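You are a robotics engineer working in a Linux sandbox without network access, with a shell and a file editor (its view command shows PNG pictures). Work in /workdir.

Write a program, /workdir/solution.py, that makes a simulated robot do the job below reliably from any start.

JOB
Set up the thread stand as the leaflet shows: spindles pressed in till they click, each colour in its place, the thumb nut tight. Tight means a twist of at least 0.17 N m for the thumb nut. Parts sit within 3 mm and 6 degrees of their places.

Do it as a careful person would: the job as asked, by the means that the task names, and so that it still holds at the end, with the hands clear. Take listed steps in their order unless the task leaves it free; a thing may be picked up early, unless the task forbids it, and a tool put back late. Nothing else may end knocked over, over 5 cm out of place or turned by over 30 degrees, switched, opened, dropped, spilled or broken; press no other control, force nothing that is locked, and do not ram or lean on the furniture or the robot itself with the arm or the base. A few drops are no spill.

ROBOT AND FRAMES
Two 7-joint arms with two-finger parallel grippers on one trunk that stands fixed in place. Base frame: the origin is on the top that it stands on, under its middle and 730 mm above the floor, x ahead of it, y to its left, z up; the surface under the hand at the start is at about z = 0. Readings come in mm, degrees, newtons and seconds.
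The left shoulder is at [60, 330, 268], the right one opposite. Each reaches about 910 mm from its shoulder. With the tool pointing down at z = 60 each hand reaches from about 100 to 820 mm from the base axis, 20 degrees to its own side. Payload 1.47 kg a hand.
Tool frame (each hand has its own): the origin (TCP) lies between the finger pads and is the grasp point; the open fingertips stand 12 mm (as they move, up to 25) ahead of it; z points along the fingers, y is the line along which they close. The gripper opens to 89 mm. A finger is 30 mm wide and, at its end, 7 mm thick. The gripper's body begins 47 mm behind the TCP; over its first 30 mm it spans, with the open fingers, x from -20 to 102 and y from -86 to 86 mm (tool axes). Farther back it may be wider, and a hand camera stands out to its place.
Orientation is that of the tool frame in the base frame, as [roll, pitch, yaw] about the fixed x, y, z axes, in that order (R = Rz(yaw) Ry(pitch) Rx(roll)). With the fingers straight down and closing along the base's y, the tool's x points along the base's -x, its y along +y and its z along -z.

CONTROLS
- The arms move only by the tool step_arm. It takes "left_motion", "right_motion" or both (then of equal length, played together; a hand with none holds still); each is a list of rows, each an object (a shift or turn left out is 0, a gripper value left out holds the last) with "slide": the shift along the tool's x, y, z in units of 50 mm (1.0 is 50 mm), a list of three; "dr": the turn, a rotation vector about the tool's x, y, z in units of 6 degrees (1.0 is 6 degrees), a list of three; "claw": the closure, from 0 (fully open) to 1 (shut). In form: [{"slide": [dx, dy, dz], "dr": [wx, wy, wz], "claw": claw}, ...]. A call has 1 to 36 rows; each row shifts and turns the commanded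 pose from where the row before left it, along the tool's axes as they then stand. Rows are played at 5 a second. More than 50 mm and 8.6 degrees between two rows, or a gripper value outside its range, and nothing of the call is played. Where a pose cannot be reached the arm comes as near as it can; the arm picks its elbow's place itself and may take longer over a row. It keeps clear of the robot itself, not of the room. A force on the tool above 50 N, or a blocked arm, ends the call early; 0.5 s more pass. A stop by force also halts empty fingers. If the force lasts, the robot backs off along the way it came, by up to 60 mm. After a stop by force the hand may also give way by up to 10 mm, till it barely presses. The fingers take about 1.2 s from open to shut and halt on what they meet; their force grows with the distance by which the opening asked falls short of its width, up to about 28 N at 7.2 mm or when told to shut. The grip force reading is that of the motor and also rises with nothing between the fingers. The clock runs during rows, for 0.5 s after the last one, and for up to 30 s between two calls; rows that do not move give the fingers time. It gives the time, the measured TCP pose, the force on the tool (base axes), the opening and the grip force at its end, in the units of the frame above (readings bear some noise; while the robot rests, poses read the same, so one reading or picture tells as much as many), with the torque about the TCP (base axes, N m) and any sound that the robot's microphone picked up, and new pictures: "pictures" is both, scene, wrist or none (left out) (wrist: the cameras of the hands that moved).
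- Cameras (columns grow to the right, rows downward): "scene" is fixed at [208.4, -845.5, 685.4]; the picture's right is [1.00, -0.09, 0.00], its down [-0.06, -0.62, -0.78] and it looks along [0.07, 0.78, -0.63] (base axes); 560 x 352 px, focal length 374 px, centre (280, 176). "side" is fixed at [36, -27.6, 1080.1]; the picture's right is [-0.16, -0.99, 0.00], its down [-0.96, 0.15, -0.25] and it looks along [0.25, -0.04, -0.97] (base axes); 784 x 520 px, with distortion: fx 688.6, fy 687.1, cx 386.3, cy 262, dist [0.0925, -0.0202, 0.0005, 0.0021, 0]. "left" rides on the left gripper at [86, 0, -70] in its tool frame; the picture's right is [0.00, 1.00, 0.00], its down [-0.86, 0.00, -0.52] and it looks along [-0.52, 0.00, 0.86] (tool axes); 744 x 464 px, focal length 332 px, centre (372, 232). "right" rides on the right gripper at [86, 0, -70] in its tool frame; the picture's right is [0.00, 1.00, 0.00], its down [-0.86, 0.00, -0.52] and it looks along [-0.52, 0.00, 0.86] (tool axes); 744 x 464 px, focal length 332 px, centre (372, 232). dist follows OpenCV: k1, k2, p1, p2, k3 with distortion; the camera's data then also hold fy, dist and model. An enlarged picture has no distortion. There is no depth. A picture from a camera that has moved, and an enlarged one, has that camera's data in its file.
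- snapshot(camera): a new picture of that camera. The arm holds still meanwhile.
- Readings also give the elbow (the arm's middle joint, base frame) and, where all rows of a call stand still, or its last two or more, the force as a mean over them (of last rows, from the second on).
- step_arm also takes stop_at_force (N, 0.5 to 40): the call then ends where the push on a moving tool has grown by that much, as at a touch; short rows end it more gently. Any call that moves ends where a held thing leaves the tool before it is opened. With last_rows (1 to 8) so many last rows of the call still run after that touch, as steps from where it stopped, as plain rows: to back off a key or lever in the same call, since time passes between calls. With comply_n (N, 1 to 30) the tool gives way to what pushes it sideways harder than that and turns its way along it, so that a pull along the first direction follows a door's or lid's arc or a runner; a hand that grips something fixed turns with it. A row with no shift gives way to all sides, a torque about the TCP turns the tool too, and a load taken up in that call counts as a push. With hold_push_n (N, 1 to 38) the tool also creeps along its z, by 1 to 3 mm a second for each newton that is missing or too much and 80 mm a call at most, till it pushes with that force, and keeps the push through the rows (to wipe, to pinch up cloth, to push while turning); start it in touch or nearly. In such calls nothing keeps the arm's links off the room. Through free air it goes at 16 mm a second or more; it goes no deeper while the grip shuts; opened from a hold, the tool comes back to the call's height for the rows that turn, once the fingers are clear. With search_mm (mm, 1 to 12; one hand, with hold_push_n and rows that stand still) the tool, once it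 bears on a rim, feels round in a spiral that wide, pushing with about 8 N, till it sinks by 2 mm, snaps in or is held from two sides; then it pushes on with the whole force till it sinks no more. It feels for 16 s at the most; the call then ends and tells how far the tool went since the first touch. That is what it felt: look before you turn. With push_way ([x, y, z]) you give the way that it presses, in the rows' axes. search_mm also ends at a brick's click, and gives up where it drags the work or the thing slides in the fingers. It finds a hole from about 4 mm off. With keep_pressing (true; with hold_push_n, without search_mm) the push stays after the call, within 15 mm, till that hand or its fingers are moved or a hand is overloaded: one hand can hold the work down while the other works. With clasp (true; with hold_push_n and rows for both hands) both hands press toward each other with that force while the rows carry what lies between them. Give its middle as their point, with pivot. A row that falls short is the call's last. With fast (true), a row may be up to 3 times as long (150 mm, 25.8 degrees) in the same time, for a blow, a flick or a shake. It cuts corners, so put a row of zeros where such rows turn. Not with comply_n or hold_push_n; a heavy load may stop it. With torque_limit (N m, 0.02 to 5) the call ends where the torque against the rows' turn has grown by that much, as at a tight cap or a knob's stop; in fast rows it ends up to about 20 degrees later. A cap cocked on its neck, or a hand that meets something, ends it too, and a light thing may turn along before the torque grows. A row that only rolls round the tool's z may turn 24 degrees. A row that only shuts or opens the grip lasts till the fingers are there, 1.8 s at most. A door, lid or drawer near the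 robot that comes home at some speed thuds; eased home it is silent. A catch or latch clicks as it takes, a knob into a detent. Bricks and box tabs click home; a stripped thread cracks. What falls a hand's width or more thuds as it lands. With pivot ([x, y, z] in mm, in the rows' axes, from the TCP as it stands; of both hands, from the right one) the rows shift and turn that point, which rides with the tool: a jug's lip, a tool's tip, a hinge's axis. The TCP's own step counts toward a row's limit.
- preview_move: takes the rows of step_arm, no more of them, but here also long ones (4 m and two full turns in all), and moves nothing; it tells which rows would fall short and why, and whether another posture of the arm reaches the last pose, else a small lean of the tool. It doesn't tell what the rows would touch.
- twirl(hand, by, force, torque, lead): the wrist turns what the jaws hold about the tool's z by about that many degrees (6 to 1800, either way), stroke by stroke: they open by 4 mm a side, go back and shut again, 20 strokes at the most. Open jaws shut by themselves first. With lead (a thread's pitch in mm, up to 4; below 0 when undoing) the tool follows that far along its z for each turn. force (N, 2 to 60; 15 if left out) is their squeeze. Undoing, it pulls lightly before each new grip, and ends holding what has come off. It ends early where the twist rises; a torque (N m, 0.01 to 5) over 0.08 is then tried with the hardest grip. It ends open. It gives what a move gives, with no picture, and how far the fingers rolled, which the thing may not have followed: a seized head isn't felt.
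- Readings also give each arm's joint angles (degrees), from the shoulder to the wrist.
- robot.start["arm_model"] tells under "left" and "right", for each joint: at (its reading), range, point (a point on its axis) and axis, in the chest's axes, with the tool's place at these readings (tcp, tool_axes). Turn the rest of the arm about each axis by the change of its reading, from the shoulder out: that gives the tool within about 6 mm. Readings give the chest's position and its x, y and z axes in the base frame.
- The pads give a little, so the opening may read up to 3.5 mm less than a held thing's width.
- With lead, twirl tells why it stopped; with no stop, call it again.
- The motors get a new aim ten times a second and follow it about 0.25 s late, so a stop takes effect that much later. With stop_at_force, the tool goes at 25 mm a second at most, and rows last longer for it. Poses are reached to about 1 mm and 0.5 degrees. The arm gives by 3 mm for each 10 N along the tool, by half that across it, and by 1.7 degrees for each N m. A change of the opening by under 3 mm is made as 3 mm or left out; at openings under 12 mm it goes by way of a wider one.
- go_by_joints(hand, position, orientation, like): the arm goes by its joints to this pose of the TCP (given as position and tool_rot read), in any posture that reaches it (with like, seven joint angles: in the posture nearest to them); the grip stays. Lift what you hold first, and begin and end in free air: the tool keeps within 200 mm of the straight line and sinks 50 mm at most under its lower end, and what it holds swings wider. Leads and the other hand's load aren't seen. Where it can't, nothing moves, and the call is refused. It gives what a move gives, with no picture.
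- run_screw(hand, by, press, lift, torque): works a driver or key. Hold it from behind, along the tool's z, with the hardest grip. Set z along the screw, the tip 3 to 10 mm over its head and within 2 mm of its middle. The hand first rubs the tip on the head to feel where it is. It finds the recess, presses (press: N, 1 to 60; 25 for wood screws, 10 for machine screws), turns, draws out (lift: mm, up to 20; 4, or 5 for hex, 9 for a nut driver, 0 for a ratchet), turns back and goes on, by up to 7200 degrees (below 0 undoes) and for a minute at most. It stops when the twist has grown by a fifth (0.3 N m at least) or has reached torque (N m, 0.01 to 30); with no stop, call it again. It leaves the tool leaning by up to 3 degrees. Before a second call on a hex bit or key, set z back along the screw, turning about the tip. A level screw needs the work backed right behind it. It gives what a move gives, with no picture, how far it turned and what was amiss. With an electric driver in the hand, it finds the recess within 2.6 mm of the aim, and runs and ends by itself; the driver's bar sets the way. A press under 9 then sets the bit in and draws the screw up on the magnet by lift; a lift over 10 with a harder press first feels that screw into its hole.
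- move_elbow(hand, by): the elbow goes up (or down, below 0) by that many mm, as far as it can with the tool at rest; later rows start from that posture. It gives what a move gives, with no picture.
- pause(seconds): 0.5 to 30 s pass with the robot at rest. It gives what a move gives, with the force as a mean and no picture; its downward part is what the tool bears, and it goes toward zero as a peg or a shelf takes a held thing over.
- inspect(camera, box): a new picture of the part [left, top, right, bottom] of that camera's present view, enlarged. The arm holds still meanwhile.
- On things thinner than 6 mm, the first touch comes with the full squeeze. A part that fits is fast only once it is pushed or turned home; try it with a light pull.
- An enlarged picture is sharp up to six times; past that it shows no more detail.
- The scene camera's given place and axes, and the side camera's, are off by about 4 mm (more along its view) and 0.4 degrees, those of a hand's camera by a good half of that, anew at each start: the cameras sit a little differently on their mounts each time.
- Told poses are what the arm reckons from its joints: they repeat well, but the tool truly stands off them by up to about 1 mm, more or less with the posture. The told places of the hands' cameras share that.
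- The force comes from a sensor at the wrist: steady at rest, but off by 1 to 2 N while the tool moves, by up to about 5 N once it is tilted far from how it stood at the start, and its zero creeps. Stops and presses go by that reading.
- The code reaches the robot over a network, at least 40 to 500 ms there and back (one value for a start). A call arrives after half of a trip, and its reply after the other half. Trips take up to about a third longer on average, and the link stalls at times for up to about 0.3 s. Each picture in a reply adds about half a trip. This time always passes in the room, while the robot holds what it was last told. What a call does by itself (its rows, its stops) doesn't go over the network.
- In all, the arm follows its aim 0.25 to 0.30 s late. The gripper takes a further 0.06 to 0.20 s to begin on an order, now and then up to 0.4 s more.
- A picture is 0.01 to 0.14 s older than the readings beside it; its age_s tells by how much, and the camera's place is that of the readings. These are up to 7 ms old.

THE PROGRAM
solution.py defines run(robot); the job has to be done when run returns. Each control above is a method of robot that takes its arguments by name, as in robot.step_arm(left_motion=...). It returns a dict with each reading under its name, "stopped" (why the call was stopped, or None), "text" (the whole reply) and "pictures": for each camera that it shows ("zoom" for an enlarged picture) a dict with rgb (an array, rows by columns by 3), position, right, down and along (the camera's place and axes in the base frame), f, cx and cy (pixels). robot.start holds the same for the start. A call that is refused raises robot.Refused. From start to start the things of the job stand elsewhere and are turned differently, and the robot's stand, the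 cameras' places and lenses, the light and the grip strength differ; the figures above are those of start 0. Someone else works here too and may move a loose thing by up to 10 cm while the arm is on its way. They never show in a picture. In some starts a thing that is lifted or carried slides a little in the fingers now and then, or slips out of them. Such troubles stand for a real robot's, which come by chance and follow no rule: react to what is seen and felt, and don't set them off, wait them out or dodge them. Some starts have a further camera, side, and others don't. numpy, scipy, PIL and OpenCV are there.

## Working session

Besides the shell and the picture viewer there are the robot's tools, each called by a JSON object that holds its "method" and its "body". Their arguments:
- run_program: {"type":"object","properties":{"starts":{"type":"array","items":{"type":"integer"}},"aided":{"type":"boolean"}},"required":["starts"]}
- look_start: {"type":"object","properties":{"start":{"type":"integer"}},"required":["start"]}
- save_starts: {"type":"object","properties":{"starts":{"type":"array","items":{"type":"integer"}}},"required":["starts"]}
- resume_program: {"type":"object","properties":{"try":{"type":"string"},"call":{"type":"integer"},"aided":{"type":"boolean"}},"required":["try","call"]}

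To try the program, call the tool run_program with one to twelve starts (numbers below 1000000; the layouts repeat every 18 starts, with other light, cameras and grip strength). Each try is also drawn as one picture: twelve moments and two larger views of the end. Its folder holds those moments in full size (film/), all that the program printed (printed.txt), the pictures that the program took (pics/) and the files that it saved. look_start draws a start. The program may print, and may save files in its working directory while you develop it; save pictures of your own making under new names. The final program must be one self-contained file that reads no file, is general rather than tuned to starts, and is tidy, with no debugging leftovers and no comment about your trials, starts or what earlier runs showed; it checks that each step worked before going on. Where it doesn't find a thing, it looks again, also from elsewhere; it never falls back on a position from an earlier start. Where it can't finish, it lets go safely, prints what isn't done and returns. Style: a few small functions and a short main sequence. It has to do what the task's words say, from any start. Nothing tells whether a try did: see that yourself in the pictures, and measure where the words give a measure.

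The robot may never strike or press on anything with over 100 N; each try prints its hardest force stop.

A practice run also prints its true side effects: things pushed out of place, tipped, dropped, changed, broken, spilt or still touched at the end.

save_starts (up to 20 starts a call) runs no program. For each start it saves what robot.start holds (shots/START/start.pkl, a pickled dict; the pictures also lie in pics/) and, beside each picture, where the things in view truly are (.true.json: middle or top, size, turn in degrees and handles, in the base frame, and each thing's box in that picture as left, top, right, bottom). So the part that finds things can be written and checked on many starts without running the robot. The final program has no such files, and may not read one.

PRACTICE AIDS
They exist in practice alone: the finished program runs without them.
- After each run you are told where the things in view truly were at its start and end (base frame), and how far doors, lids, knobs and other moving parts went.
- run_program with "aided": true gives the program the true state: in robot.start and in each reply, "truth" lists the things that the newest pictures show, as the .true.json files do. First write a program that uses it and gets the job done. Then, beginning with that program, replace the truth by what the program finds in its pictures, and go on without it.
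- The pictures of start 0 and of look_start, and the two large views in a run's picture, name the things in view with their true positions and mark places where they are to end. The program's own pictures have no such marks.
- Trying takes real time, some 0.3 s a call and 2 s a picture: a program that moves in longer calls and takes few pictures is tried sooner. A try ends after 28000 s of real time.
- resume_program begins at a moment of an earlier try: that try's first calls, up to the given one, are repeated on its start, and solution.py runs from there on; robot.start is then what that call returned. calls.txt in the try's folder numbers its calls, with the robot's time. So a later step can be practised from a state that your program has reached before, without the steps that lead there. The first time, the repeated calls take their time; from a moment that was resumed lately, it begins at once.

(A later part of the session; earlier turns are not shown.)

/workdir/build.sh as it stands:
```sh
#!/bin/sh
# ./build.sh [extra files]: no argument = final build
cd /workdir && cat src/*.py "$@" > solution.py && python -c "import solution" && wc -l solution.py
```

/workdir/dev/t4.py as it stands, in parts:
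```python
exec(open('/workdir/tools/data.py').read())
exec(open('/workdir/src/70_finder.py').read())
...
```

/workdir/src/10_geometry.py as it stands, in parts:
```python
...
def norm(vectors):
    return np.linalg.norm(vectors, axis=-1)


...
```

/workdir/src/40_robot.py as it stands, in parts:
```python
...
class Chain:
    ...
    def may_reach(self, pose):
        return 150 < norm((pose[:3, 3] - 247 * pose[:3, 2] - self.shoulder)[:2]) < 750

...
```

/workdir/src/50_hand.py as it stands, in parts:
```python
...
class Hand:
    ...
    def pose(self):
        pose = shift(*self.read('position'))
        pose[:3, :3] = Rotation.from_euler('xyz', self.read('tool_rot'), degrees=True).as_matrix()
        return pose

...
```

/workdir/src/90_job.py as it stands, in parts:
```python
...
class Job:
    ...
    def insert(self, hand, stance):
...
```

```bash
cd /workdir && cat dev/debug.py tools/ed.py tools/tile.py; ls dev tools runs
```

```text
# ================= DEBUG (dev builds only)
import time as _t,pickle as _pk,traceback as _tb,builtins as _b
np.set_printoptions(precision=1,suppress=True,linewidth=190)
_f=open('log.txt','w');_N=[0];_T=[0];_NAME={}
def _log(*a): _f.write('%6.1f '%_T[0]+' '.join(('%.2f'%x if isinstance(x,(float,np.floating)) else str(x)) for x in a)+'\n');_f.flush()
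def print(*a):
    _log('PRINT',*a)
def _pp(p): return '%s t%.1f y%.0f'%(p[:3,3],tilt_of(p),np.degrees(np.arctan2(p[1,0],p[0,0])))
def _wrap(owner,name):
    def deco(w):
        f=getattr(owner,name) if owner else globals()[name]
        g=lambda *a,**k:w(f,*a,**k)
        setattr(owner,name,g) if owner else globals().__setitem__(name,g)
    return deco
_SKIP=('time:','left_','right_','chest')
@_wrap(Link,'call')
def _(f,s,c,**k):
    r=f(s,c,**k)
    if 'time' in r:
        _T[0]=r['time'];h=k.get('hand') or ('left' if 'left_motion' in k else 'right')
        extra=[l for l in r['text'].split('\n') if l and not l.startswith(_SKIP) and 'joints allow' not in l]
        if c!='pause' or len(extra)>1:
            rows=k.get(h+'_motion',[])
            _log('  ',c,h,len(rows),{a:b for a,b in k.items() if a not in('hand','position','orientation','like') and 'motion' not in a} or '',np.array(r[h+'_position']),'F',np.array(r[h+'_force']),'T',r[h+'_wrist_torque'],'o',r[h+'_opening'],np.round(k['like']) if 'like' in k else '',' | '.join(extra).replace('the force on the tool changed by as much as was asked','FORCE').split('; the commanded')[0])
    return r
def _overlay(pic,shape,pose,fn):
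    im=pic.rgb[:,:,::-1].copy()
    pts,_=shape.contour(apply(inverse(pose),pic.eye));pts=apply(pose,pts);pts=pts[pic.shows(pts)]
    for u,v in pic.project(pts): cv2.circle(im,(int(round(u*16)),int(round(v*16))),16,(255,0,255),-1,cv2.LINE_8,4)
    cv2.imwrite(fn,im,[cv2.IMWRITE_JPEG_QUALITY,85])
for _k,_v in list(globals().items()):
    if isinstance(_v,Shape): _NAME[id(_v)]=_k
@_wrap(None,'best_fit')
def _(f,pics,shape,guesses,*a,**k):
    pose,ag=f(pics,shape,guesses,*a,**k);_N[0]+=1;n=_NAME.get(id(shape),'x')
    for i,p in enumerate(pics): _overlay(p,shape,pose,'f%03d_%s_%d.jpg'%(_N[0],n,i))
    _log('  fit',_N[0],n,'ag',ag,_pp(pose),'moved',pose[:3,3]-guesses[0][:3,3],'turned',turn_of(pose@inverse(guesses[0])))
    return pose,ag
@_wrap(Finder,'confirm')
def _(f,s,pic,thing,*a,**k):
    r=f(s,pic,thing,*a,**k);_log(' confirm',thing.name,r,_pp(thing.pose) if r else '');return r
@_wrap(None,'search')
def _(f,pic,thing,c,hw,*a,**k):
    t=_t.process_time();r=f(pic,thing,c,hw,*a,**k)
    if hw>60:_log('  search',thing.name,c,'%.1fs'%(_t.process_time()-t),*([r[0][0],_pp(r[0][1])] if r else []))
    return r
@_wrap(None,'fit_mount')
def _(f,*a,**k):
    r=f(*a,**k);_log(' mount',len(a[0]),r[0][:3,3],turn_of(r[0]).round(2).tolist(),_pp(r[1]));return r
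@_wrap(Planner,'move')
def _(f,room,part,*a,**k):
    t=_t.process_time();p=f(room,part,*a,**k)
    _log('PLAN',part.name,_pp(part.pose),'%.1fs'%(_t.process_time()-t),*([p[0].name,'pitch %.0f'%np.degrees(np.arctan2(p[1].tool[2,0],-p[1].tool[2,2])),inverse(p[1].tool)[:3,3],'w',p[1].width,'costs',p[1].cost,p[2].cost,np.round(p[2].joints)] if p else ['NONE']))
    return p
_JOB=[]
@_wrap(Job,'survey')
def _(f,s):
    _JOB.append(s);f(s)
    _pk.dump(dict(start={k:v for k,v in s.link.robot.start.items() if k!='pictures'},poses=[t.pose for t in s.room.things],mounts=[h.mount for h in s.hands],limits=s.room.limits,grey=[h.grey for h in s.hands]),open('survey.pkl','wb'))
@_wrap(None,'run')
def _(f,robot):
    try: f(robot)
    except Exception: _log(_tb.format_exc());_b.print(_tb.format_exc()[-500:])
    _log('END cpu',_t.process_time())
import glob
def ed(key,*pairs):
    p=glob.glob(f'/workdir/src/{key}*.py')[0] if '/' not in key else key
    s=open(p).read()
    for a,b in zip(pairs[::2],pairs[1::2]):
        assert s.count(a)==1,(key,s.count(a),a)
        s=s.replace(a,b)
    open(p,'w').write(s)
import sys,cv2,numpy as np
def tile(ims,cols,scale=1.0,labels=None):
    ims=[cv2.resize(i,None,fx=scale,fy=scale,interpolation=cv2.INTER_AREA if scale<1 else cv2.INTER_CUBIC) for i in ims]
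    h=max(i.shape[0] for i in ims);w=max(i.shape[1] for i in ims)
    rows=(len(ims)+cols-1)//cols
    o=np.zeros((rows*h,cols*w,3),np.uint8)
    for k,i in enumerate(ims):
        o[k//cols*h:k//cols*h+i.shape[0],k%cols*w:k%cols*w+i.shape[1]]=i
        if labels: cv2.putText(o,str(labels[k]),(k%cols*w+4,k//cols*h+16),0,0.5,(0,0,255),1,cv2.LINE_AA)
    return o
if __name__=='__main__':
    out,cols,scale=sys.argv[1],int(sys.argv[2]),float(sys.argv[3])
    fs=sys.argv[4:]
    cv2.imwrite(out,tile([cv2.imread(f) for f in fs],cols,scale,[f.split('/')[-1] for f in fs]))
dev:
debug.py
e1.py
e2.py
e3.py
e4.py
lib0.py
mounts.pkl
s4.py
src_v0
t1.py
t2.py
t3.py
t4.py

runs:
002_start4
003_start0
004_start0
005_start0
006_start21
006_start22
006_start25
006_start26
006_start28
006_start30
006_start31
006_start33
006_start34
006_start35
007_start0
007_start26
008_start26
008_start33
008_start34

tools:
cal.py
data.py
ed.py
meas.py
summ.py
tile.py
```

```bash
cd /workdir && python - <<'E'
import sys; sys.path.insert(0,'/workdir/tools'); from ed import ed
ed('40',"return 150 < norm((pose[:3, 3] - 247 * pose[:3, 2] - self.shoulder)[:2]) < 750","return 60 < norm((pose[:3, 3] - 247 * pose[:3, 2] - self.shoulder)[:2]) < 750")
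E
./build.sh dev/debug.py
```

```text
1486 solution.py
```

{"method": "run_program", "body": {"starts": [26,38,39]}}

```text
start 26: the program ran to its end; ended at 909 s after 555 calls; force stops 0; side effects: stand bar is still touched; picture: runs/009_start26/film.png
truly, at the start (base frame, mm): thread stand base middle [311.0, 24.0, 25.0], turned 3.0 degrees; cone holder middle [351.0, 375.0, 25.0], turned -7.0 degrees; red thread cone middle [311.0, -258.0, 47.0], turned -165.0 degrees; cone holder middle [267.0, 220.0, 25.0], turned 53.0 degrees; yellow thread cone middle [290.0, -359.0, 47.0], turned -60.0 degrees; cone holder middle [368.0, 171.0, 21.0], turned 91.0 degrees; blue thread cone middle [355.0, -183.0, 47.0], turned -76.0 degrees; red bobbin middle [222.0, -357.0, 14.0], turned -113.0 degrees; blue bobbin middle [246.0, -185.0, 14.0], turned 146.0 degrees; mast middle [405.0, 340.0, 107.0], turned -90.0 degrees; thread guide bar middle [425.0, -272.0, 25.0], turned -89.0 degrees; spindle middle [310.0, 355.0, 58.0], turned -90.0 degrees; spindle middle [310.0, 290.0, 58.0], turned -90.0 degrees; spindle middle [310.0, 225.0, 58.0], turned -90.0 degrees; thumb nut middle [366.0, 232.0, 19.0], turned 8.0 degrees; leaflet middle [580.0, 15.0, 133.0], turned -90.0 degrees
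truly, at the end (base frame, mm): thread stand base middle [311.0, 24.0, 25.0], turned 3.0 degrees; cone holder middle [312.0, 14.0, 49.0], turned -57.0 degrees; red thread cone middle [237.0, 12.0, 71.0], turned -102.0 degrees; cone holder middle [236.0, 11.0, 49.0], turned 11.0 degrees; yellow thread cone middle [312.0, 15.0, 71.0], turned -7.0 degrees; cone holder middle [386.0, 19.0, 49.0], turned 73.0 degrees; blue thread cone middle [386.0, 20.0, 71.0], turned -56.0 degrees; red bobbin middle [276.0, -24.0, 26.0], turned -8.0 degrees; blue bobbin middle [350.0, -21.0, 26.0], turned 23.0 degrees; mast middle [308.0, 66.0, 119.0], turned -177.0 degrees; thread guide bar middle [309.0, 54.0, 238.0], turned 3.0 degrees; spindle middle [386.0, 18.0, 70.0], turned -144.0 degrees; spindle middle [311.0, 14.0, 70.0], turned -130.0 degrees; spindle middle [236.0, 11.0, 70.0], turned -132.0 degrees; thumb nut middle [366.0, 232.0, 19.0], turned 8.0 degrees; parts board middle [325.0, 290.0, 21.0], turned -90.0 degrees
Traceback (most recent call last):
  File "solution.py", line 1484, in _
    try: f(robot)
         ~^^^^^^^
  File "solution.py", line 1418, in run
    job.fit(part)
    ~~~~~~~^^^^^^
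  File "solution.py", line 1411, in fit
    raise GiveUp(f'the {part.name} would not go to its place')
<run_path>.GiveUp: the guide bar would not go to its place

start 38: the program ran to its end; ended at 533 s after 275 calls; force stops 0; side effects: none; picture: runs/009_start38/film.png
truly, at the start (base frame, mm): thread stand base middle [242.0, -98.0, 25.0], turned 172.0 degrees; cone holder middle [463.0, 261.0, 21.0], turned 38.0 degrees; red thread cone middle [200.0, -247.0, 45.0], turned 7.0 degrees; cone holder middle [253.0, 87.0, 25.0], turned 114.0 degrees; yellow thread cone middle [188.0, -322.0, 44.0], turned -97.0 degrees; cone holder middle [270.0, 246.0, 25.0], turned -108.0 degrees; blue thread cone middle [322.0, -264.0, 47.0], turned -97.0 degrees; red bobbin middle [256.0, -332.0, 14.0], turned 8.0 degrees; blue bobbin middle [210.0, -411.0, 14.0], turned -128.0 degrees; mast middle [400.0, 226.0, 107.0], turned -94.0 degrees; thread guide bar middle [411.0, -354.0, 25.0], turned -97.0 degrees; spindle middle [306.0, 247.0, 58.0], turned -94.0 degrees; spindle middle [302.0, 183.0, 58.0], turned -94.0 degrees; spindle middle [297.0, 118.0, 58.0], turned -94.0 degrees; thumb nut middle [395.0, 139.0, 19.0], turned 85.0 degrees; leaflet middle [580.0, -85.0, 133.0], turned -90.0 degrees
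truly, at the end (base frame, mm): thread stand base middle [242.0, -98.0, 25.0], turned 172.0 degrees; cone holder middle [244.0, -89.0, 49.0], turned -37.0 degrees; red thread cone middle [200.0, -247.0, 45.0], turned 7.0 degrees; cone holder middle [253.0, 87.0, 25.0], turned 114.0 degrees; yellow thread cone middle [188.0, -322.0, 44.0], turned -97.0 degrees; cone holder middle [318.0, -99.0, 49.0], turned -139.0 degrees; blue thread cone middle [322.0, -264.0, 47.0], turned -97.0 degrees; red bobbin middle [286.0, -57.0, 26.0], turned -70.0 degrees; blue bobbin middle [212.0, -47.0, 26.0], turned -47.0 degrees; mast middle [400.0, 226.0, 107.0], turned -94.0 degrees; thread guide bar middle [411.0, -354.0, 25.0], turned -97.0 degrees; spindle middle [169.0, -78.0, 70.0], turned -133.0 degrees; spindle middle [244.0, -89.0, 70.0], turned -119.0 degrees; spindle middle [318.0, -99.0, 70.0], turned -119.0 degrees; thumb nut middle [395.0, 139.0, 19.0], turned 85.0 degrees; leaflet middle [596.0, -71.0, 133.0], turned -95.0 degrees
try: f(robot)
         ~^^^^^^^
  File "solution.py", line 1418, in run
    job.fit(part)
    ~~~~~~~^^^^^^
  File "solution.py", line 1403, in fit
    self.take(part)
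    ~~~~~~~~~^^^^^^
  File "solution.py", line 1276, in take
    hand, grip, stance = self.planner.next_take(part)
                         ~~~~~~~~~~~~~~~~~~~~~~^^^^^^
  File "solution.py", line 1225, in next_take
    raise GiveUp(f'no hand can get at the {part.name}')
<run_path>.GiveUp: no hand can get at the middle cone holder

start 39: the program ran to its end; ended at 557 s after 276 calls; force stops 0; side effects: none; picture: runs/009_start39/film.png
truly, at the start (base frame, mm): thread stand base middle [326.0, -93.0, 25.0], turned 39.0 degrees; cone holder middle [436.0, 259.0, 25.0], turned -66.0 degrees; red thread cone middle [290.0, -381.0, 47.0], turned -103.0 degrees; cone holder middle [183.0, 256.0, 21.0], turned -166.0 degrees; yellow thread cone middle [273.0, -457.0, 47.0], turned -103.0 degrees; cone holder middle [345.0, 167.0, 25.0], turned -5.0 degrees; blue thread cone middle [308.0, -305.0, 47.0], turned -103.0 degrees; red bobbin middle [205.0, -449.0, 14.0], turned 11.0 degrees; blue bobbin middle [191.0, -284.0, 10.0], turned 71.0 degrees; mast middle [402.0, 214.0, 107.0], turned -93.0 degrees; thread guide bar middle [387.0, -403.0, 25.0], turned -103.0 degrees; spindle middle [308.0, 234.0, 58.0], turned -93.0 degrees; spindle middle [304.0, 169.0, 58.0], turned -93.0 degrees; spindle middle [301.0, 104.0, 58.0], turned -93.0 degrees; thumb nut middle [441.0, 165.0, 19.0], turned 45.0 degrees; parts board middle [319.0, 168.0, 21.0], turned -93.0 degrees
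truly, at the end (base frame, mm): thread stand base middle [326.0, -93.0, 25.0], turned 39.0 degrees; cone holder middle [274.0, -148.0, 49.0], turned -45.0 degrees; red thread cone middle [290.0, -381.0, 47.0], turned -103.0 degrees; cone holder middle [333.0, -101.0, 49.0], turned 174.0 degrees; yellow thread cone middle [273.0, -457.0, 47.0], turned -103.0 degrees; cone holder middle [345.0, 167.0, 25.0], turned -5.0 degrees; blue thread cone middle [308.0, -305.0, 47.0], turned -103.0 degrees; red bobbin middle [327.0, -153.0, 26.0], turned 150.0 degrees; blue bobbin middle [385.0, -106.0, 26.0], turned 97.0 degrees; mast middle [402.0, 214.0, 107.0], turned -93.0 degrees; thread guide bar middle [387.0, -403.0, 25.0], turned -103.0 degrees; spindle middle [391.0, -54.0, 70.0], turned -103.0 degrees; spindle middle [333.0, -101.0, 70.0], turned -107.0 degrees; spindle middle [274.0, -148.0, 70.0], turned -104.0 degrees; thumb nut middle [441.0, 165.0, 19.0], turned 45.0 degrees; leaflet middle [586.0, -74.0, 133.0], turned -91.0 degrees
Traceback (most recent call last):
  File "solution.py", line 1484, in _
    try: f(robot)
         ~^^^^^^^
  File "solution.py", line 1418, in run
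    job.fit(part)
    ~~~~~~~^^^^^^
  File "solution.py", line 1411, in fit
    raise GiveUp(f'the {part.name} would not go to its place')
<run_path>.GiveUp: the right cone holder would not go to its place
```

```bash
cd /workdir && grep -E "PRINT|PLAN|mount|END" runs/009_start26/log.txt | cut -c1-190 | head -90
```

```text
  41.7  mount 4 [-0.9  1.2  2.6] [0.05, -0.06, 0.03] [311.5  24.7  -0.3] t0.2 y3
  90.2  mount 4 [ 0.3 -1.3 -0.7] [-0.04, -0.11, -0.17] [311.  25.   0.] t0.1 y3
  94.9 PRINT red bobbin offset [ -68.6 -329.6  -12.7] [ 0.1 -0.1  4.8]
  94.9 PLAN red bobbin [ 222.5 -356.     8. ] t0.0 y-180 12.7s right pitch -15 [ 8.6 -0.  26.9] w 21 costs 1.60 0.57 [-13. -34.   0. 173.   3.  55.   8.]
 159.0 PRINT red bobbin height -0.13
 162.6 PRINT red bobbin offset [0.3 0.6 0.1] [0.  0.1 2.2]
 162.6 PRINT blue bobbin offset [-111.4 -157.9  -12. ] [ 0.   0.1 -0.9]
 162.6 PLAN blue bobbin [ 247.  -183.4    8. ] t0.0 y-180 0.8s right pitch 0 [-7.  -0.  27.1] w 21 costs 1.60 0.03 [ 38. -28.   0. 173.  -0.  35.   6.]
 183.5 PRINT blue bobbin height -0.82
 186.9 PRINT blue bobbin offset [ 0.1  0.2 -0.5] [0.  0.1 4. ]
 186.9 PRINT left spindle offset [ 85.5 208.5 -11.3] [-0.1  0.2 -6.7]
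 186.9 PLAN left spindle [312.7 223.5   9.2] t0.2 y0 0.1s left pitch 0 [ 0.  -0.  96.9] w 8 costs 0.41 0.02 [ 23. -35.   0. 160.   0.  55.   3.]
 211.5 PRINT left spindle height 2.45
 216.3 PRINT left spindle offset [ 0.  -0.3  1.9] [ 0.1  0.1 -7. ]
 224.5 PRINT middle spindle offset [ 14.7 273.1 -10.6] [-0.1  0.2 -7.3]
 224.5 PLAN middle spindle [312.3 288.5   9.1] t0.2 y0 0.2s left pitch 0 [ 0.  -0.  96.9] w 8 costs 0.41 0.03 [  9. -40.   0. 163.   0.  58.   5.]
 245.7 PRINT middle spindle height 2.35
 249.7 PRINT middle spindle offset [ 0.  -0.   1.9] [ 0.   0.3 -4. ]
 257.5 PRINT right spindle offset [-56.9 338.6 -10.4] [ 0.   0.2 -7.3]
 257.5 PLAN right spindle [312.  353.5   9. ] t0.2 y0 0.1s left pitch 0 [ 0.  -0.  96.9] w 8 costs 0.41 0.03 [ -5. -41.   0. 163.   0.  58.   5.]
 262.2 PRINT the thumb nut is not where it was
 269.9 PRINT right spindle offset [-56.9 338.6 -10.4] [ 0.   0.2 -7.3]
 269.9 PLAN right spindle [312.  353.5   9. ] t0.2 y0 0.1s left pitch 0 [ 0.  -0.  96.9] w 8 costs 0.41 0.03 [ -5. -41.   0. 163.   0.  58.   5.]
 283.5 PRINT the right spindle is not where it was
 289.0 PRINT right spindle offset [-58.8 339.9 -10.6] [-0.2  0.  -6.1]
 289.0 PLAN right spindle [310.  354.7   8.8] t0.3 y11 0.1s left pitch 0 [ 0.  -0.  96.9] w 8 costs 0.41 0.04 [ -6. -42.   0. 164.   0.  58.   6.]
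 310.1 PRINT right spindle height 1.14
 314.7 PRINT right spindle offset [-0.1 -0.1  1. ] [0.1 0.1 2.3]
 322.4 PRINT left cone holder offset [ 41.3 207.4 -23.6] [ 0.2 -0.1  5.4]
 322.4 PLAN left cone holder [267.8 219.7   8. ] t0.0 y179 0.3s left pitch 0 [ 0.  -0.  42.8] w 29 costs 0.71 0.03 [ 28. -37.   0. 173.   0.  43.   6.]
 348.2 PRINT left cone holder height -0.04
 353.4 PRINT left cone holder offset [0.2 0.3 0.3] [ 0.2 -0.   1.8]
 353.4 PRINT middle cone holder offset [ 59.1 358.2 -22.6] [ 0.2 -0.  -4.5]
 353.4 PLAN middle cone holder [351.6 375.6   8. ] t0.0 y180 0.3s left pitch 0 [ 0.  -0.  42.8] w 29 costs 0.71 0.05 [ -9. -20.   0. 162.  -0.  38. -10.]
 383.3 PRINT middle cone holder height 0.63
 388.9 PRINT middle cone holder offset [0.5 0.1 0.2] [ 0.2 -0.  -2.7]
 388.9 PRINT right cone holder offset [ -9.4 158.4 -26.1] [17.6 -0.3 -1.7]
 388.9 PLAN right cone holder [369.2 176.3   5.1] t17.4 y1 0.3s left pitch 0 [ 0.  -0.  42.8] w 29 costs 0.71 0.44 [ 37.   1.   0. 141. -18.  50.  21.]
 415.2 PRINT right cone holder height -0.11
 420.0 PRINT right cone holder offset [ 0.   0.3 -0.1] [ 0.2 -0.1 -1.1]
 420.0 PRINT red cone offset [  59.3 -271.   -25.2] [ 0.2 -0.1  6.4]
 420.0 PLAN red cone [ 311.3 -257.3    8. ] t0.0 y-180 0.1s right pitch 0 [ 0.  -0.  76.3] w 36 costs 0.44 0.03 [ 16. -36.   0. 165.  -0.  51.   7.]
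 427.6 PRINT the red cone is not where it was
 432.4 PRINT red cone offset [  99.6 -342.1  -25.5] [ 0.2 -0.1 -3.9]
 432.4 PLAN red cone [ 355.4 -326.1    8. ] t0.0 y179 0.1s right pitch 0 [ 0.  -0.  76.3] w 36 costs 0.44 0.01 [  1. -27.   0. 159.  -0.  48.   2.]
 466.3 PRINT red cone height 0.24
 472.2 PRINT red cone offset [0.8 1.4 0.3] [ 0.2 -0.  -2.2]
 472.2 PRINT yellow cone offset [ -38.6 -371.3  -24.9] [ 0.2 -0.1  6.8]
 472.2 PLAN yellow cone [ 290.2 -357.9    8. ] t0.0 y179 0.1s right pitch 0 [ 0.  -0.  76.3] w 36 costs 0.44 0.01 [ -7. -45.   0. 169.  -0.  56.  -1.]
 498.2 PRINT yellow cone height -0.10
 503.6 PRINT yellow cone offset [0.6 0.4 0.2] [ 0.1 -0.   1.1]
 503.6 PRINT blue cone offset [ -40.1 -199.3  -24.4] [ 0.1 -0.1  6.3]
 503.6 PLAN blue cone [ 356.  -182.3    8. ] t0.0 y-179 0.1s right pitch 0 [ 0.  -0.  76.3] w 36 costs 0.44 0.01 [ 27. -19.   0. 153.  -0.  47.   3.]
 529.8 PRINT blue cone height 0.28
 534.6 PRINT blue cone offset [0.  0.9 0.3] [ 0.1 -0.  -6.4]
 534.6 PRINT mast offset [110.9 266.8 -10.7] [ 0.   0.1 -2.4]
 534.6 PLAN mast [407.1 339.    8.7] t0.2 y0 0.1s left pitch 0 [  0.   -0.  167.1] w 12 costs 0.24 0.01 [ -2. -25.   0. 136.   0.  69.  -1.]
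 559.6 PRINT mast height 0.93
 564.2 PRINT mast offset [-0.  -1.4  1. ] [-0.4  0.  -0.4]
 564.2 PRINT guide bar offset [ 342.5  111.  -182.6] [-0.3  1.4 -1.7]
 564.2 PLAN guide bar [ 436.7 -271.5   20.9] t1.0 y-89 0.1s right pitch 0 [-25.   -0.   26.3] w 20 costs 12.00 0.42 [ 12.  -1.   0. 145.   2.  35. -80.]
 583.2 PRINT the mast is not where it was
 596.9 PRINT the mast is not where it was
 613.2 PRINT the mast is not where it was
 628.6 PRINT the mast is not where it was
 643.2 PRINT the mast is not where it was
 658.7 PRINT the mast is not where it was
 673.4 PRINT the mast is not where it was
 688.2 PRINT the mast is not where it was
 702.9 PRINT the mast is not where it was
 717.4 PRINT the mast is not where it was
 733.5 PRINT the mast is not where it was
 747.9 PRINT the mast is not where it was
 762.5 PRINT the mast is not where it was
 776.9 PRINT the mast is not where it was
 791.5 PRINT the mast is not where it was
 806.1 PRINT the mast is not where it was
 820.5 PRINT the mast is not where it was
 835.9 PRINT the mast is not where it was
 850.4 PRINT the mast is not where it was
 864.9 PRINT the mast is not where it was
 879.4 PRINT the mast is not where it was
 894.0 PRINT the mast is not where it was
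 908.5 PRINT the mast is not where it was
 908.5 END cpu 149.18
```

View /workdir/runs/009_start26/film.png

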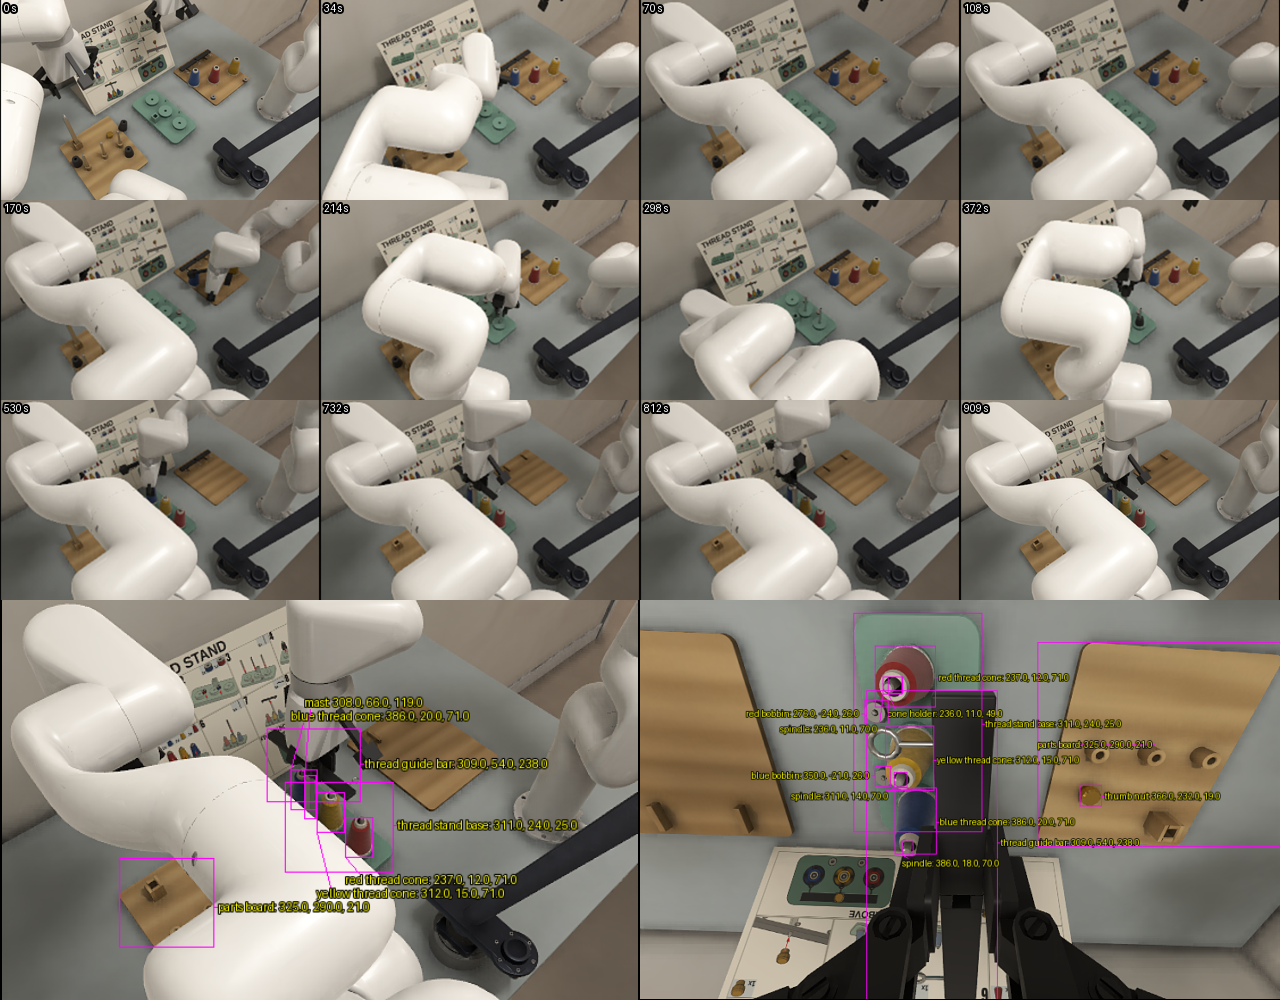

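```bash
cd /workdir && awk '$1>=186 && $1<=225' runs/009_start26/log.txt | cut -c1-230; echo ....; awk '$1>=257 && $1<=290' runs/009_start26/log.txt | cut -c1-200
```

```text
 186.9   fit 24 BOBBIN ag 0.88 [350.5 -20.   19.5] t0.3 y-89 moved [ 0.3  0.  -0.5] turned [ 0.2 -0.2  0.1]
 186.9  confirm blue bobbin True [350.5 -20.4  20. ] t0.0 y-89
 186.9 PRINT blue bobbin offset [ 0.1  0.2 -0.5] [0.  0.1 4. ]
 186.9 PRINT left spindle offset [ 85.5 208.5 -11.3] [-0.1  0.2 -6.7]
 186.9 PLAN left spindle [312.7 223.5   9.2] t0.2 y0 0.1s left pitch 0 [ 0.  -0.  96.9] w 8 costs 0.41 0.02 [ 23. -35.   0. 160.   0.  55.   3.]
 191.3    go_by_joints right 0  [ 359.8 -329.8  330.6] F [-0.5  0.4  0. ] T [-0.05, -0.08, 0.0] o 26.90 [ -0. -46.   0. 141.  -0.  73.  -0.] 
 193.2    step_arm left 1  [360.4 330.1 329.8] F [ 0.3 -0.2 -0.1] T [0.04, 0.06, 0.01] o 16.30  
 194.5    go_by_joints left 0  [313.2 223.  159. ] F [ 0.  -0.3 -0.3] T [0.06, 0.01, 0.0] o 16.30 [ 23. -35.   0. 160.   0.  55.   3.] 
 195.7   fit 25 SPINDLE ag 0.82 [311.9 225.1   8.9] t0.2 y-19 moved [-0.8  1.6 -0.3] turned [-0.1 -0.3  0.1]
 195.7  confirm left spindle True [311.9 225.1   8.9] t0.2 y-19
 197.5    step_arm left 1  [311.2 225.7 143.3] F [-0.1 -0.5 -0.2] T [0.09, 0.01, 0.01] o 16.30  
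 200.2    step_arm left 10 {'stop_at_force': 5} [311.1 225.4 105.7] F [ 0.3 -0.3  0.2] T [0.07, 0.04, 0.0] o 16.30  
 201.6    step_arm left 1  [311.  225.4 105.6] F [ 0.1 -0.2  0.1] T [0.02, 0.03, 0.0] o 8.00  
 203.5    step_arm left 6  [311.2 226.2 150.7] F [ 0.  -0.3 -0.1] T [0.06, 0.01, 0.0] o 8.00  
 206.0    go_by_joints left 0  [236.5  12.8 145.5] F [ 0.4 -0.2 -0.3] T [0.07, 0.06, 0.0] o 8.00 [ 61. -16.   0. 144.   0.  52.  -0.] 
 207.2   fit 26 SPINDLE ag 0.48 [237.   13.7  49. ] t0.9 y-61 moved [0.  1.3 0.2] turned [0.7 0.1 0. ]
 207.2   fit 27 STAND ag 0.80 [311.7  25.   -0.2] t0.1 y3 moved [ 0.8  0.2 -0.7] turned [-0.   0.   0.5]
 209.4    step_arm left 3  [236.7  11.8 132. ] F [-0.1  0.1 -0.4] T [0.02, 0.01, 0.0] o 8.00  
 211.5    step_arm left 7 {'stop_at_force': 5} [236.8  11.2 118.7] F [ 0.4 -0.4  0.5] T [0.03, 0.01, 0.01] o 8.00  stopped in row 7 (left hand): FORCE
 211.5 PRINT left spindle height 2.45
 213.6    step_arm left 1  [236.1  10.  118.6] F [ 0.1 -0.3  0. ] T [0.06, 0.02, 0.01] o 16.60  
 215.2    step_arm left 5  [236.1  11.1 172.5] F [-0.2 -0.1 -0.1] T [0.03, -0.02, -0.01] o 16.60  
 216.3   fit 28 SPINDLE ag 0.83 [237.3  10.7  21.6] t0.1 y-61 moved [-0.1  0.3 -0.5] turned [ 0.2  0.2 -0.3]
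 216.3  confirm left spindle True [237.3  10.7  21.6] t0.1 y-61
 216.3 PRINT left spindle offset [ 0.  -0.3  1.9] [ 0.1  0.1 -7. ]
 218.0    step_arm left 1  [236.1  10.9 172.3] F [-0.1  0.  -0.3] T [0.02, -0.01, 0.0] o 0.00  
 219.0    go_by_joints left 0  [237.5  10.4 161.8] F [-0.1 -0.3 -0.1] T [0.06, 0.0, 0.0] o 0.00 [ 61. -16.   0. 143.  -0.  53.  -3.] 
 223.5    step_arm left 22 {'stop_at_force': 14} [237.9  10.1 144.1] F [-0.2  0.   0.8] T [0.09, 0.02, 0.01] o 0.00  heard: snap | stopped in row 19 (left hand): FORCE
 224.5    step_arm left 2  [236.9  11.1 171. ] F [ 0.2 -0.5 -0.3] T [0.1, 0.05, 0.02] o 0.00  
 224.5 PRINT middle spindle offset [ 14.7 273.1 -10.6] [-0.1  0.2 -7.3]
 224.5 PLAN middle spindle [312.3 288.5   9.1] t0.2 y0 0.2s left pitch 0 [ 0.  -0.  96.9] w 8 costs 0.41 0.03 [  9. -40.   0. 163.   0.  58.   5.]
....
 257.5    step_arm left 2  [312.7  15.8 172. ] F [ 0.2 -0.6  0.1] T [0.1, 0.02, 0.01] o 0.00  
 257.5 PRINT right spindle offset [-56.9 338.6 -10.4] [ 0.   0.2 -7.3]
 257.5 PLAN right spindle [312.  353.5   9. ] t0.2 y0 0.1s left pitch 0 [ 0.  -0.  96.9] w 8 costs 0.41 0.03 [ -5. -41.   0. 163.   0.  58.   5.]
 258.9    step_arm left 1  [312.8  15.8 171.9] F [ 0.  -0.5 -0.3] T [0.09, 0.01, 0.01] o 16.00  
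 261.1    go_by_joints left 0  [312.3 353.8 159. ] F [ 0.1 -0.1  0.1] T [0.05, 0.02, 0.01] o 16.00 [ -5. -41.   0. 163.   0.  58.   5.] 
 262.2 PRINT the thumb nut is not where it was
 263.9    go_by_joints left 0  [313.  353.6 192.8] F [ 0.4 -0.4  0.3] T [0.1, 0.07, 0.01] o 16.00 [ -5. -44.   0. 159.   0.  65.   5.] 
 266.1    go_by_joints left 0  [432.2 216.  187.4] F [ 0.3 -0.2  0.2] T [0.05, 0.05, 0.01] o 16.00 [ 17. -12.   0. 137.  -0.  55.   0.] 
 268.8    step_arm left 1  [432.2 214.6 187.5] F [ 0.3 -0.1 -0.1] T [0.02, 0.05, 0.01] o 89.00  
 269.9   fit 33 NUT ag 0.13 [369.5 236.1  21.4] t0.6 y-180 moved [ 0.1 -0.1 -0.3] turned [-0.4  0.5  0. ]
 269.9  confirm thumb nut False 
 269.9   search thumb nut [369.4 236.2   8. ] 5.6s 0.81 [365.4 232.2   4. ] t0.0 y-180
 269.9   fit 34 NUT ag 0.94 [367.6 232.2   9.5] t1.1 y180 moved [-0.3  0.7  1.5] turned [ 0.2  1.  -0. ]
 269.9  confirm thumb nut True [366.9 232.4   8. ] t0.0 y180
 269.9 PRINT right spindle offset [-56.9 338.6 -10.4] [ 0.   0.2 -7.3]
 269.9 PLAN right spindle [312.  353.5   9. ] t0.2 y0 0.1s left pitch 0 [ 0.  -0.  96.9] w 8 costs 0.41 0.03 [ -5. -41.   0. 163.   0.  58.   5.]
 279.6    step_arm left 1  [432.3 214.8 187.5] F [ 0.2 -0.4 -0.1] T [0.07, 0.03, 0.01] o 16.30  
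 281.4    go_by_joints left 0  [312.3 354.2 192.5] F [ 0.4 -0.1 -0.2] T [0.03, 0.06, 0.0] o 16.30 [ -5. -44.   0. 159.   0.  65.   5.] 
 282.4    go_by_joints left 0  [312.3 354.4 158.3] F [-0.1 -0.2  0.2] T [0.05, -0.01, 0.01] o 16.30 [ -5. -41.   0. 163.   0.  58.   5.] 
 283.5   fit 35 SPINDLE ag 0.19 [311.9 353.5   9. ] t0.3 y11 moved [-0.1 -0.  -0. ] turned [-0.2 -0.1  0. ]
 283.5  confirm right spindle False 
 283.5 PRINT the right spindle is not where it was
 286.0    go_by_joints left 0  [377.1 444.5 163.2] F [ 0.3 -0.2  0.2] T [0.06, 0.04, 0.0] o 16.30 [-25. -11.   0. 138.   8.  66.  27.] 
 287.9    step_arm left 1  [377.  444.2 163.6] F [-0.3 -0.2  0. ] T [0.06, -0.03, 0.01] o 88.30  
 289.0   fit 36 SPINDLE ag 0.57 [310.  354.7   8.8] t0.3 y11 moved [-2.   1.2 -0.2] turned [-0.2 -0.1  0.1]
 289.0  confirm right spindle True [310.  354.7   8.8] t0.3 y11
 289.0 PRINT right spindle offset [-58.8 339.9 -10.6] [-0.2  0.  -6.1]
 289.0 PLAN right spindle [310.  354.7   8.8] t0.3 y11 0.1s left pitch 0 [ 0.  -0.  96.9] w 8 costs 0.41 0.04 [ -6. -42.   0. 164.   0.  58.   6.]
```

```bash
cd /workdir && for s in 38 39; do grep -E "PRINT|PLAN|mount|END" runs/009_start$s/log.txt | grep -v offset | cut -c1-170 | head -50; done
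```

```text
  51.7  mount 4 [ 1.1 -2.6 -0.8] [0.1, 0.14, 0.08] [242.9 -98.7  -0.4] t0.1 y172
 110.8  mount 4 [ 0.5 -0.9 -2.3] [0.09, 0.0, 0.06] [242.8 -98.5  -0.3] t0.1 y172
 115.8 PLAN red bobbin [ 256.9 -332.5    8. ] t0.0 y180 17.8s right pitch -15 [ 8.6 -0.  26.9] w 21 costs 1.60 0.39 [ -1. -24.   0. 167.   1.  52.   1.]
 194.7 PRINT red bobbin height 2.18
 198.4 PLAN blue bobbin [ 210.7 -411.3    8. ] t0.0 y180 16.4s right pitch -15 [ 2.1 -0.  28.8] w 21 costs 1.90 0.49 [-30. -29.   0. 171.   2.  53.   4.]
 244.1 PRINT blue bobbin height 0.81
 247.8 PLAN left spindle [295.4 119.4   7. ] t0.1 y-4 0.1s left pitch 0 [ 0.  -0.  96.9] w 8 costs 0.41 0.03 [ 12. -29.  30. 153.  17.  54.  -8.]
 272.6 PRINT left spindle height 0.61
 285.1 PLAN middle spindle [299.5 184.2   7.2] t0.1 y-4 0.1s left pitch 0 [ 0.  -0.  96.9] w 8 costs 0.41 0.03 [  1. -38.  30. 159.  21.  58. -22.]
 306.1 PRINT middle spindle height 0.43
 314.4 PLAN right spindle [303.6 249.1   7.4] t0.1 y-4 0.1s left pitch 0 [ 0.  -0.  96.9] w 8 costs 0.41 0.09 [-12. -45.  30. 162.  24.  61. -37.]
 336.3 PRINT right spindle height 1.21
 349.0 PLAN left cone holder [270.7 245.7   8. ] t0.0 y180 5.2s left pitch -15 [ 6.7 -0.  41.9] w 29 costs 0.71 0.56 [ -5. -22.  30. 159.  10.  56. -17.]
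 381.2 PRINT left cone holder height 0.26
 386.6 PLAN middle cone holder [459.7 261.6   4.7] t16.0 y91 0.4s left pitch 0 [ 0.  -0.  42.8] w 29 costs 0.71 0.43 [  8.  15.   0. 121.   2.  60. -10.]
 410.4 PRINT middle cone holder height 70.03
 429.8 PLAN middle cone holder [244.5 -63.8  48.9] t99.7 y173 2.5s left pitch -45 [18.4 -0.  35.1] w 30 costs 0.60 1.55 [  40.   -4.    0.  161.  104.   46. -152.]
 447.0 PRINT the middle cone holder is not where it was
 523.4 PLAN middle cone holder [ 616.7 -115.7   39.4] t69.6 y-84 8.4s NONE
 523.4 PLAN middle cone holder [ 616.7 -115.7   39.4] t69.6 y-84 10.7s NONE
 523.4 PLAN middle cone holder [ 616.7 -115.7   39.4] t69.6 y-84 10.7s NONE
 523.4 END cpu 221.85
  61.5  mount 4 [-0.6 -1.5 -0.5] [0.03, 0.08, -0.03] [326.3 -92.6  -0.2] t0.0 y38
 136.0  mount 4 [ 0.8 -4.1  0.1] [0.07, -0.08, 0.01] [326.4 -93.3   1.3] t0.2 y38
 141.3 PLAN red bobbin [ 204.6 -449.5    8. ] t0.0 y180 13.3s right pitch -15 [13.6 -0.  27.9] w 21 costs 2.13 0.42 [-40. -28.   0. 170.   1.  53.   2.]
 208.1 PRINT red bobbin height -0.25
 212.6 PLAN blue bobbin [ 193.1 -284.8    4.1] t29.6 y-119 4.6s right pitch -45 [17.7 -0.  27.8] w 21 costs 2.70 0.73 [ 33. -30.   0. 172.  -7.  61.  28.]
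 238.6 PRINT blue bobbin height 13.57
 240.2 PRINT the blue bobbin did not go on
 247.3 PRINT blue bobbin height 16.36
 248.7 PRINT the blue bobbin did not go on
 255.6 PRINT blue bobbin height 16.57
 257.1 PRINT the blue bobbin did not go on
 265.1 PRINT blue bobbin height 0.38
 269.3 PLAN left spindle [298.6 103.9   7.3] t0.1 y-3 0.1s left pitch 0 [ 0.  -0.  96.9] w 8 costs 0.41 0.04 [ 13. -25.  30. 151.  16.  53. -19.]
 278.4 PRINT the middle spindle is not where it was
 283.7 PLAN left spindle [298.6 103.9   7.3] t0.1 y-3 0.1s left pitch 0 [ 0.  -0.  96.9] w 8 costs 0.41 0.04 [ 13. -25.  30. 151.  16.  53. -19.]
 307.4 PRINT left spindle height 0.68
 321.7 PLAN middle spindle [303.9 170.2   7.4] t0.2 y-4 0.1s left pitch 0 [ 0.  -0.  96.9] w 8 costs 0.41 0.03 [  3. -35.  30. 157.  20.  56. -22.]
 345.0 PRINT middle spindle height 0.99
 359.0 PLAN right spindle [305.8 233.7   7.6] t0.1 y-3 0.1s left pitch 0 [ 0.  -0.  96.9] w 8 costs 0.41 0.07 [ -9. -43.  30. 161.  23.  60. -33.]
 383.5 PRINT right spindle height 1.05
 396.9 PLAN left cone holder [435.4 259.1   8. ] t0.0 y-180 0.7s left pitch 0 [ 0.  -0.  42.8] w 29 costs 0.71 0.44 [ 11.  -3.   0. 146.  -0.  37. -88.]
 433.0 PRINT left cone holder height -0.04
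 438.4 PLAN middle cone holder [188.3 255.8   5. ] t17.0 y-90 28.7s left pitch -45 [11.4 -0.  35.1] w 30 costs 1.00 0.78 [ 10. -16.  30. 159.   3.  67.   4.]
 473.0 PRINT the middle cone holder is not where it was
 479.2 PLAN middle cone holder [126.3 206.7   0. ] t0.0 y180 32.1s left pitch -30 [13.  -0.  39.3] w 29 costs 0.67 0.76 [ 32. -19.  30. 161.  10.  67.  -8.]
 535.9 PRINT middle cone holder height 86.10
 537.6 PRINT the middle cone holder did not go on
 551.2 PRINT middle cone holder height 0.55
 556.3 PLAN right cone holder [345.2 166.8   8. ] t0.0 y-179 0.4s left pitch 0 [ 0.  -0.  42.8] w 29 costs 0.71 0.14 [ 30. -13.   0. 156.  -0.  37.   5.]
 556.3 PRINT the left hand has no free way to [345. 167.  92.]
 556.3 PLAN right cone holder [345.2 166.8   8. ] t0.0 y-179 0.5s left pitch 0 [ 0.  -0.  42.8] w 29 costs 0.71 0.14 [ 30. -13.   0. 156.  -0.  37.   5.]
 556.3 PRINT the left hand has no free way to [345. 167.  92.]
 556.3 PLAN right cone holder [345.2 166.8   8. ] t0.0 y-179 0.4s left pitch 0 [ 0.  -0.  42.8] w 29 costs 0.71 0.14 [ 30. -13.   0. 156.  -0.  37.   5.]
 556.3 PRINT the left hand has no free way to [345. 167.  92.]
 556.3 PLAN right cone holder [345.2 166.8   8. ] t0.0 y-179 0.4s left pitch 0 [ 0.  -0.  42.8] w 29 costs 0.71 0.14 [ 30. -13.   0. 156.  -0.  37.   5.]
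 556.3 PRINT the left hand has no free way to [345. 167.  92.]
 556.3 PLAN right cone holder [345.2 166.8   8. ] t0.0 y-179 0.4s left pitch 0 [ 0.  -0.  42.8] w 29 costs 0.71 0.14 [ 30. -13.   0. 156.  -0.  37.   5.]
 556.3 PRINT the left hand has no free way to [345. 167.  92.]
 556.3 PLAN right cone holder [345.2 166.8   8. ] t0.0 y-179 0.5s left pitch 0 [ 0.  -0.  42.8] w 29 costs 0.71 0.14 [ 30. -13.   0. 156.  -0.  37.   5.]
 556.3 PRINT the left hand has no free way to [345. 167.  92.]
 556.3 PLAN right cone holder [345.2 166.8   8. ] t0.0 y-179 0.4s left pitch 0 [ 0.  -0.  42.8] w 29 costs 0.71 0.14 [ 30. -13.   0. 156.  -0.  37.   5.]
 556.3 PRINT the left hand has no free way to [345. 167.  92.]
 556.3 PLAN right cone holder [345.2 166.8   8. ] t0.0 y-179 0.4s left pitch 0 [ 0.  -0.  42.8] w 29 costs 0.71 0.14 [ 30. -13.   0. 156.  -0.  37.   5.]
 556.3 PRINT the left hand has no free way to [345. 167.  92.]
 556.3 PLAN right cone holder [345.2 166.8   8. ] t0.0 y-179 0.4s left pitch 0 [ 0.  -0.  42.8] w 29 costs 0.71 0.14 [ 30. -13.   0. 156.  -0.  37.   5.]
 556.3 PRINT the left hand has no free way to [345. 167.  92.]
 556.3 PLAN right cone holder [345.2 166.8   8. ] t0.0 y-179 0.4s left pitch 0 [ 0.  -0.  42.8] w 29 costs 0.71 0.14 [ 30. -13.   0. 156.  -0.  37.   5.]
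 556.3 PRINT the left hand has no free way to [345. 167.  92.]
 556.3 PLAN right cone holder [345.2 166.8   8. ] t0.0 y-179 0.4s left pitch 0 [ 0.  -0.  42.8] w 29 costs 0.71 0.14 [ 30. -13.   0. 156.  -0.  37.   5.]
 556.3 PRINT the left hand has no free way to [345. 167.  92.]
```

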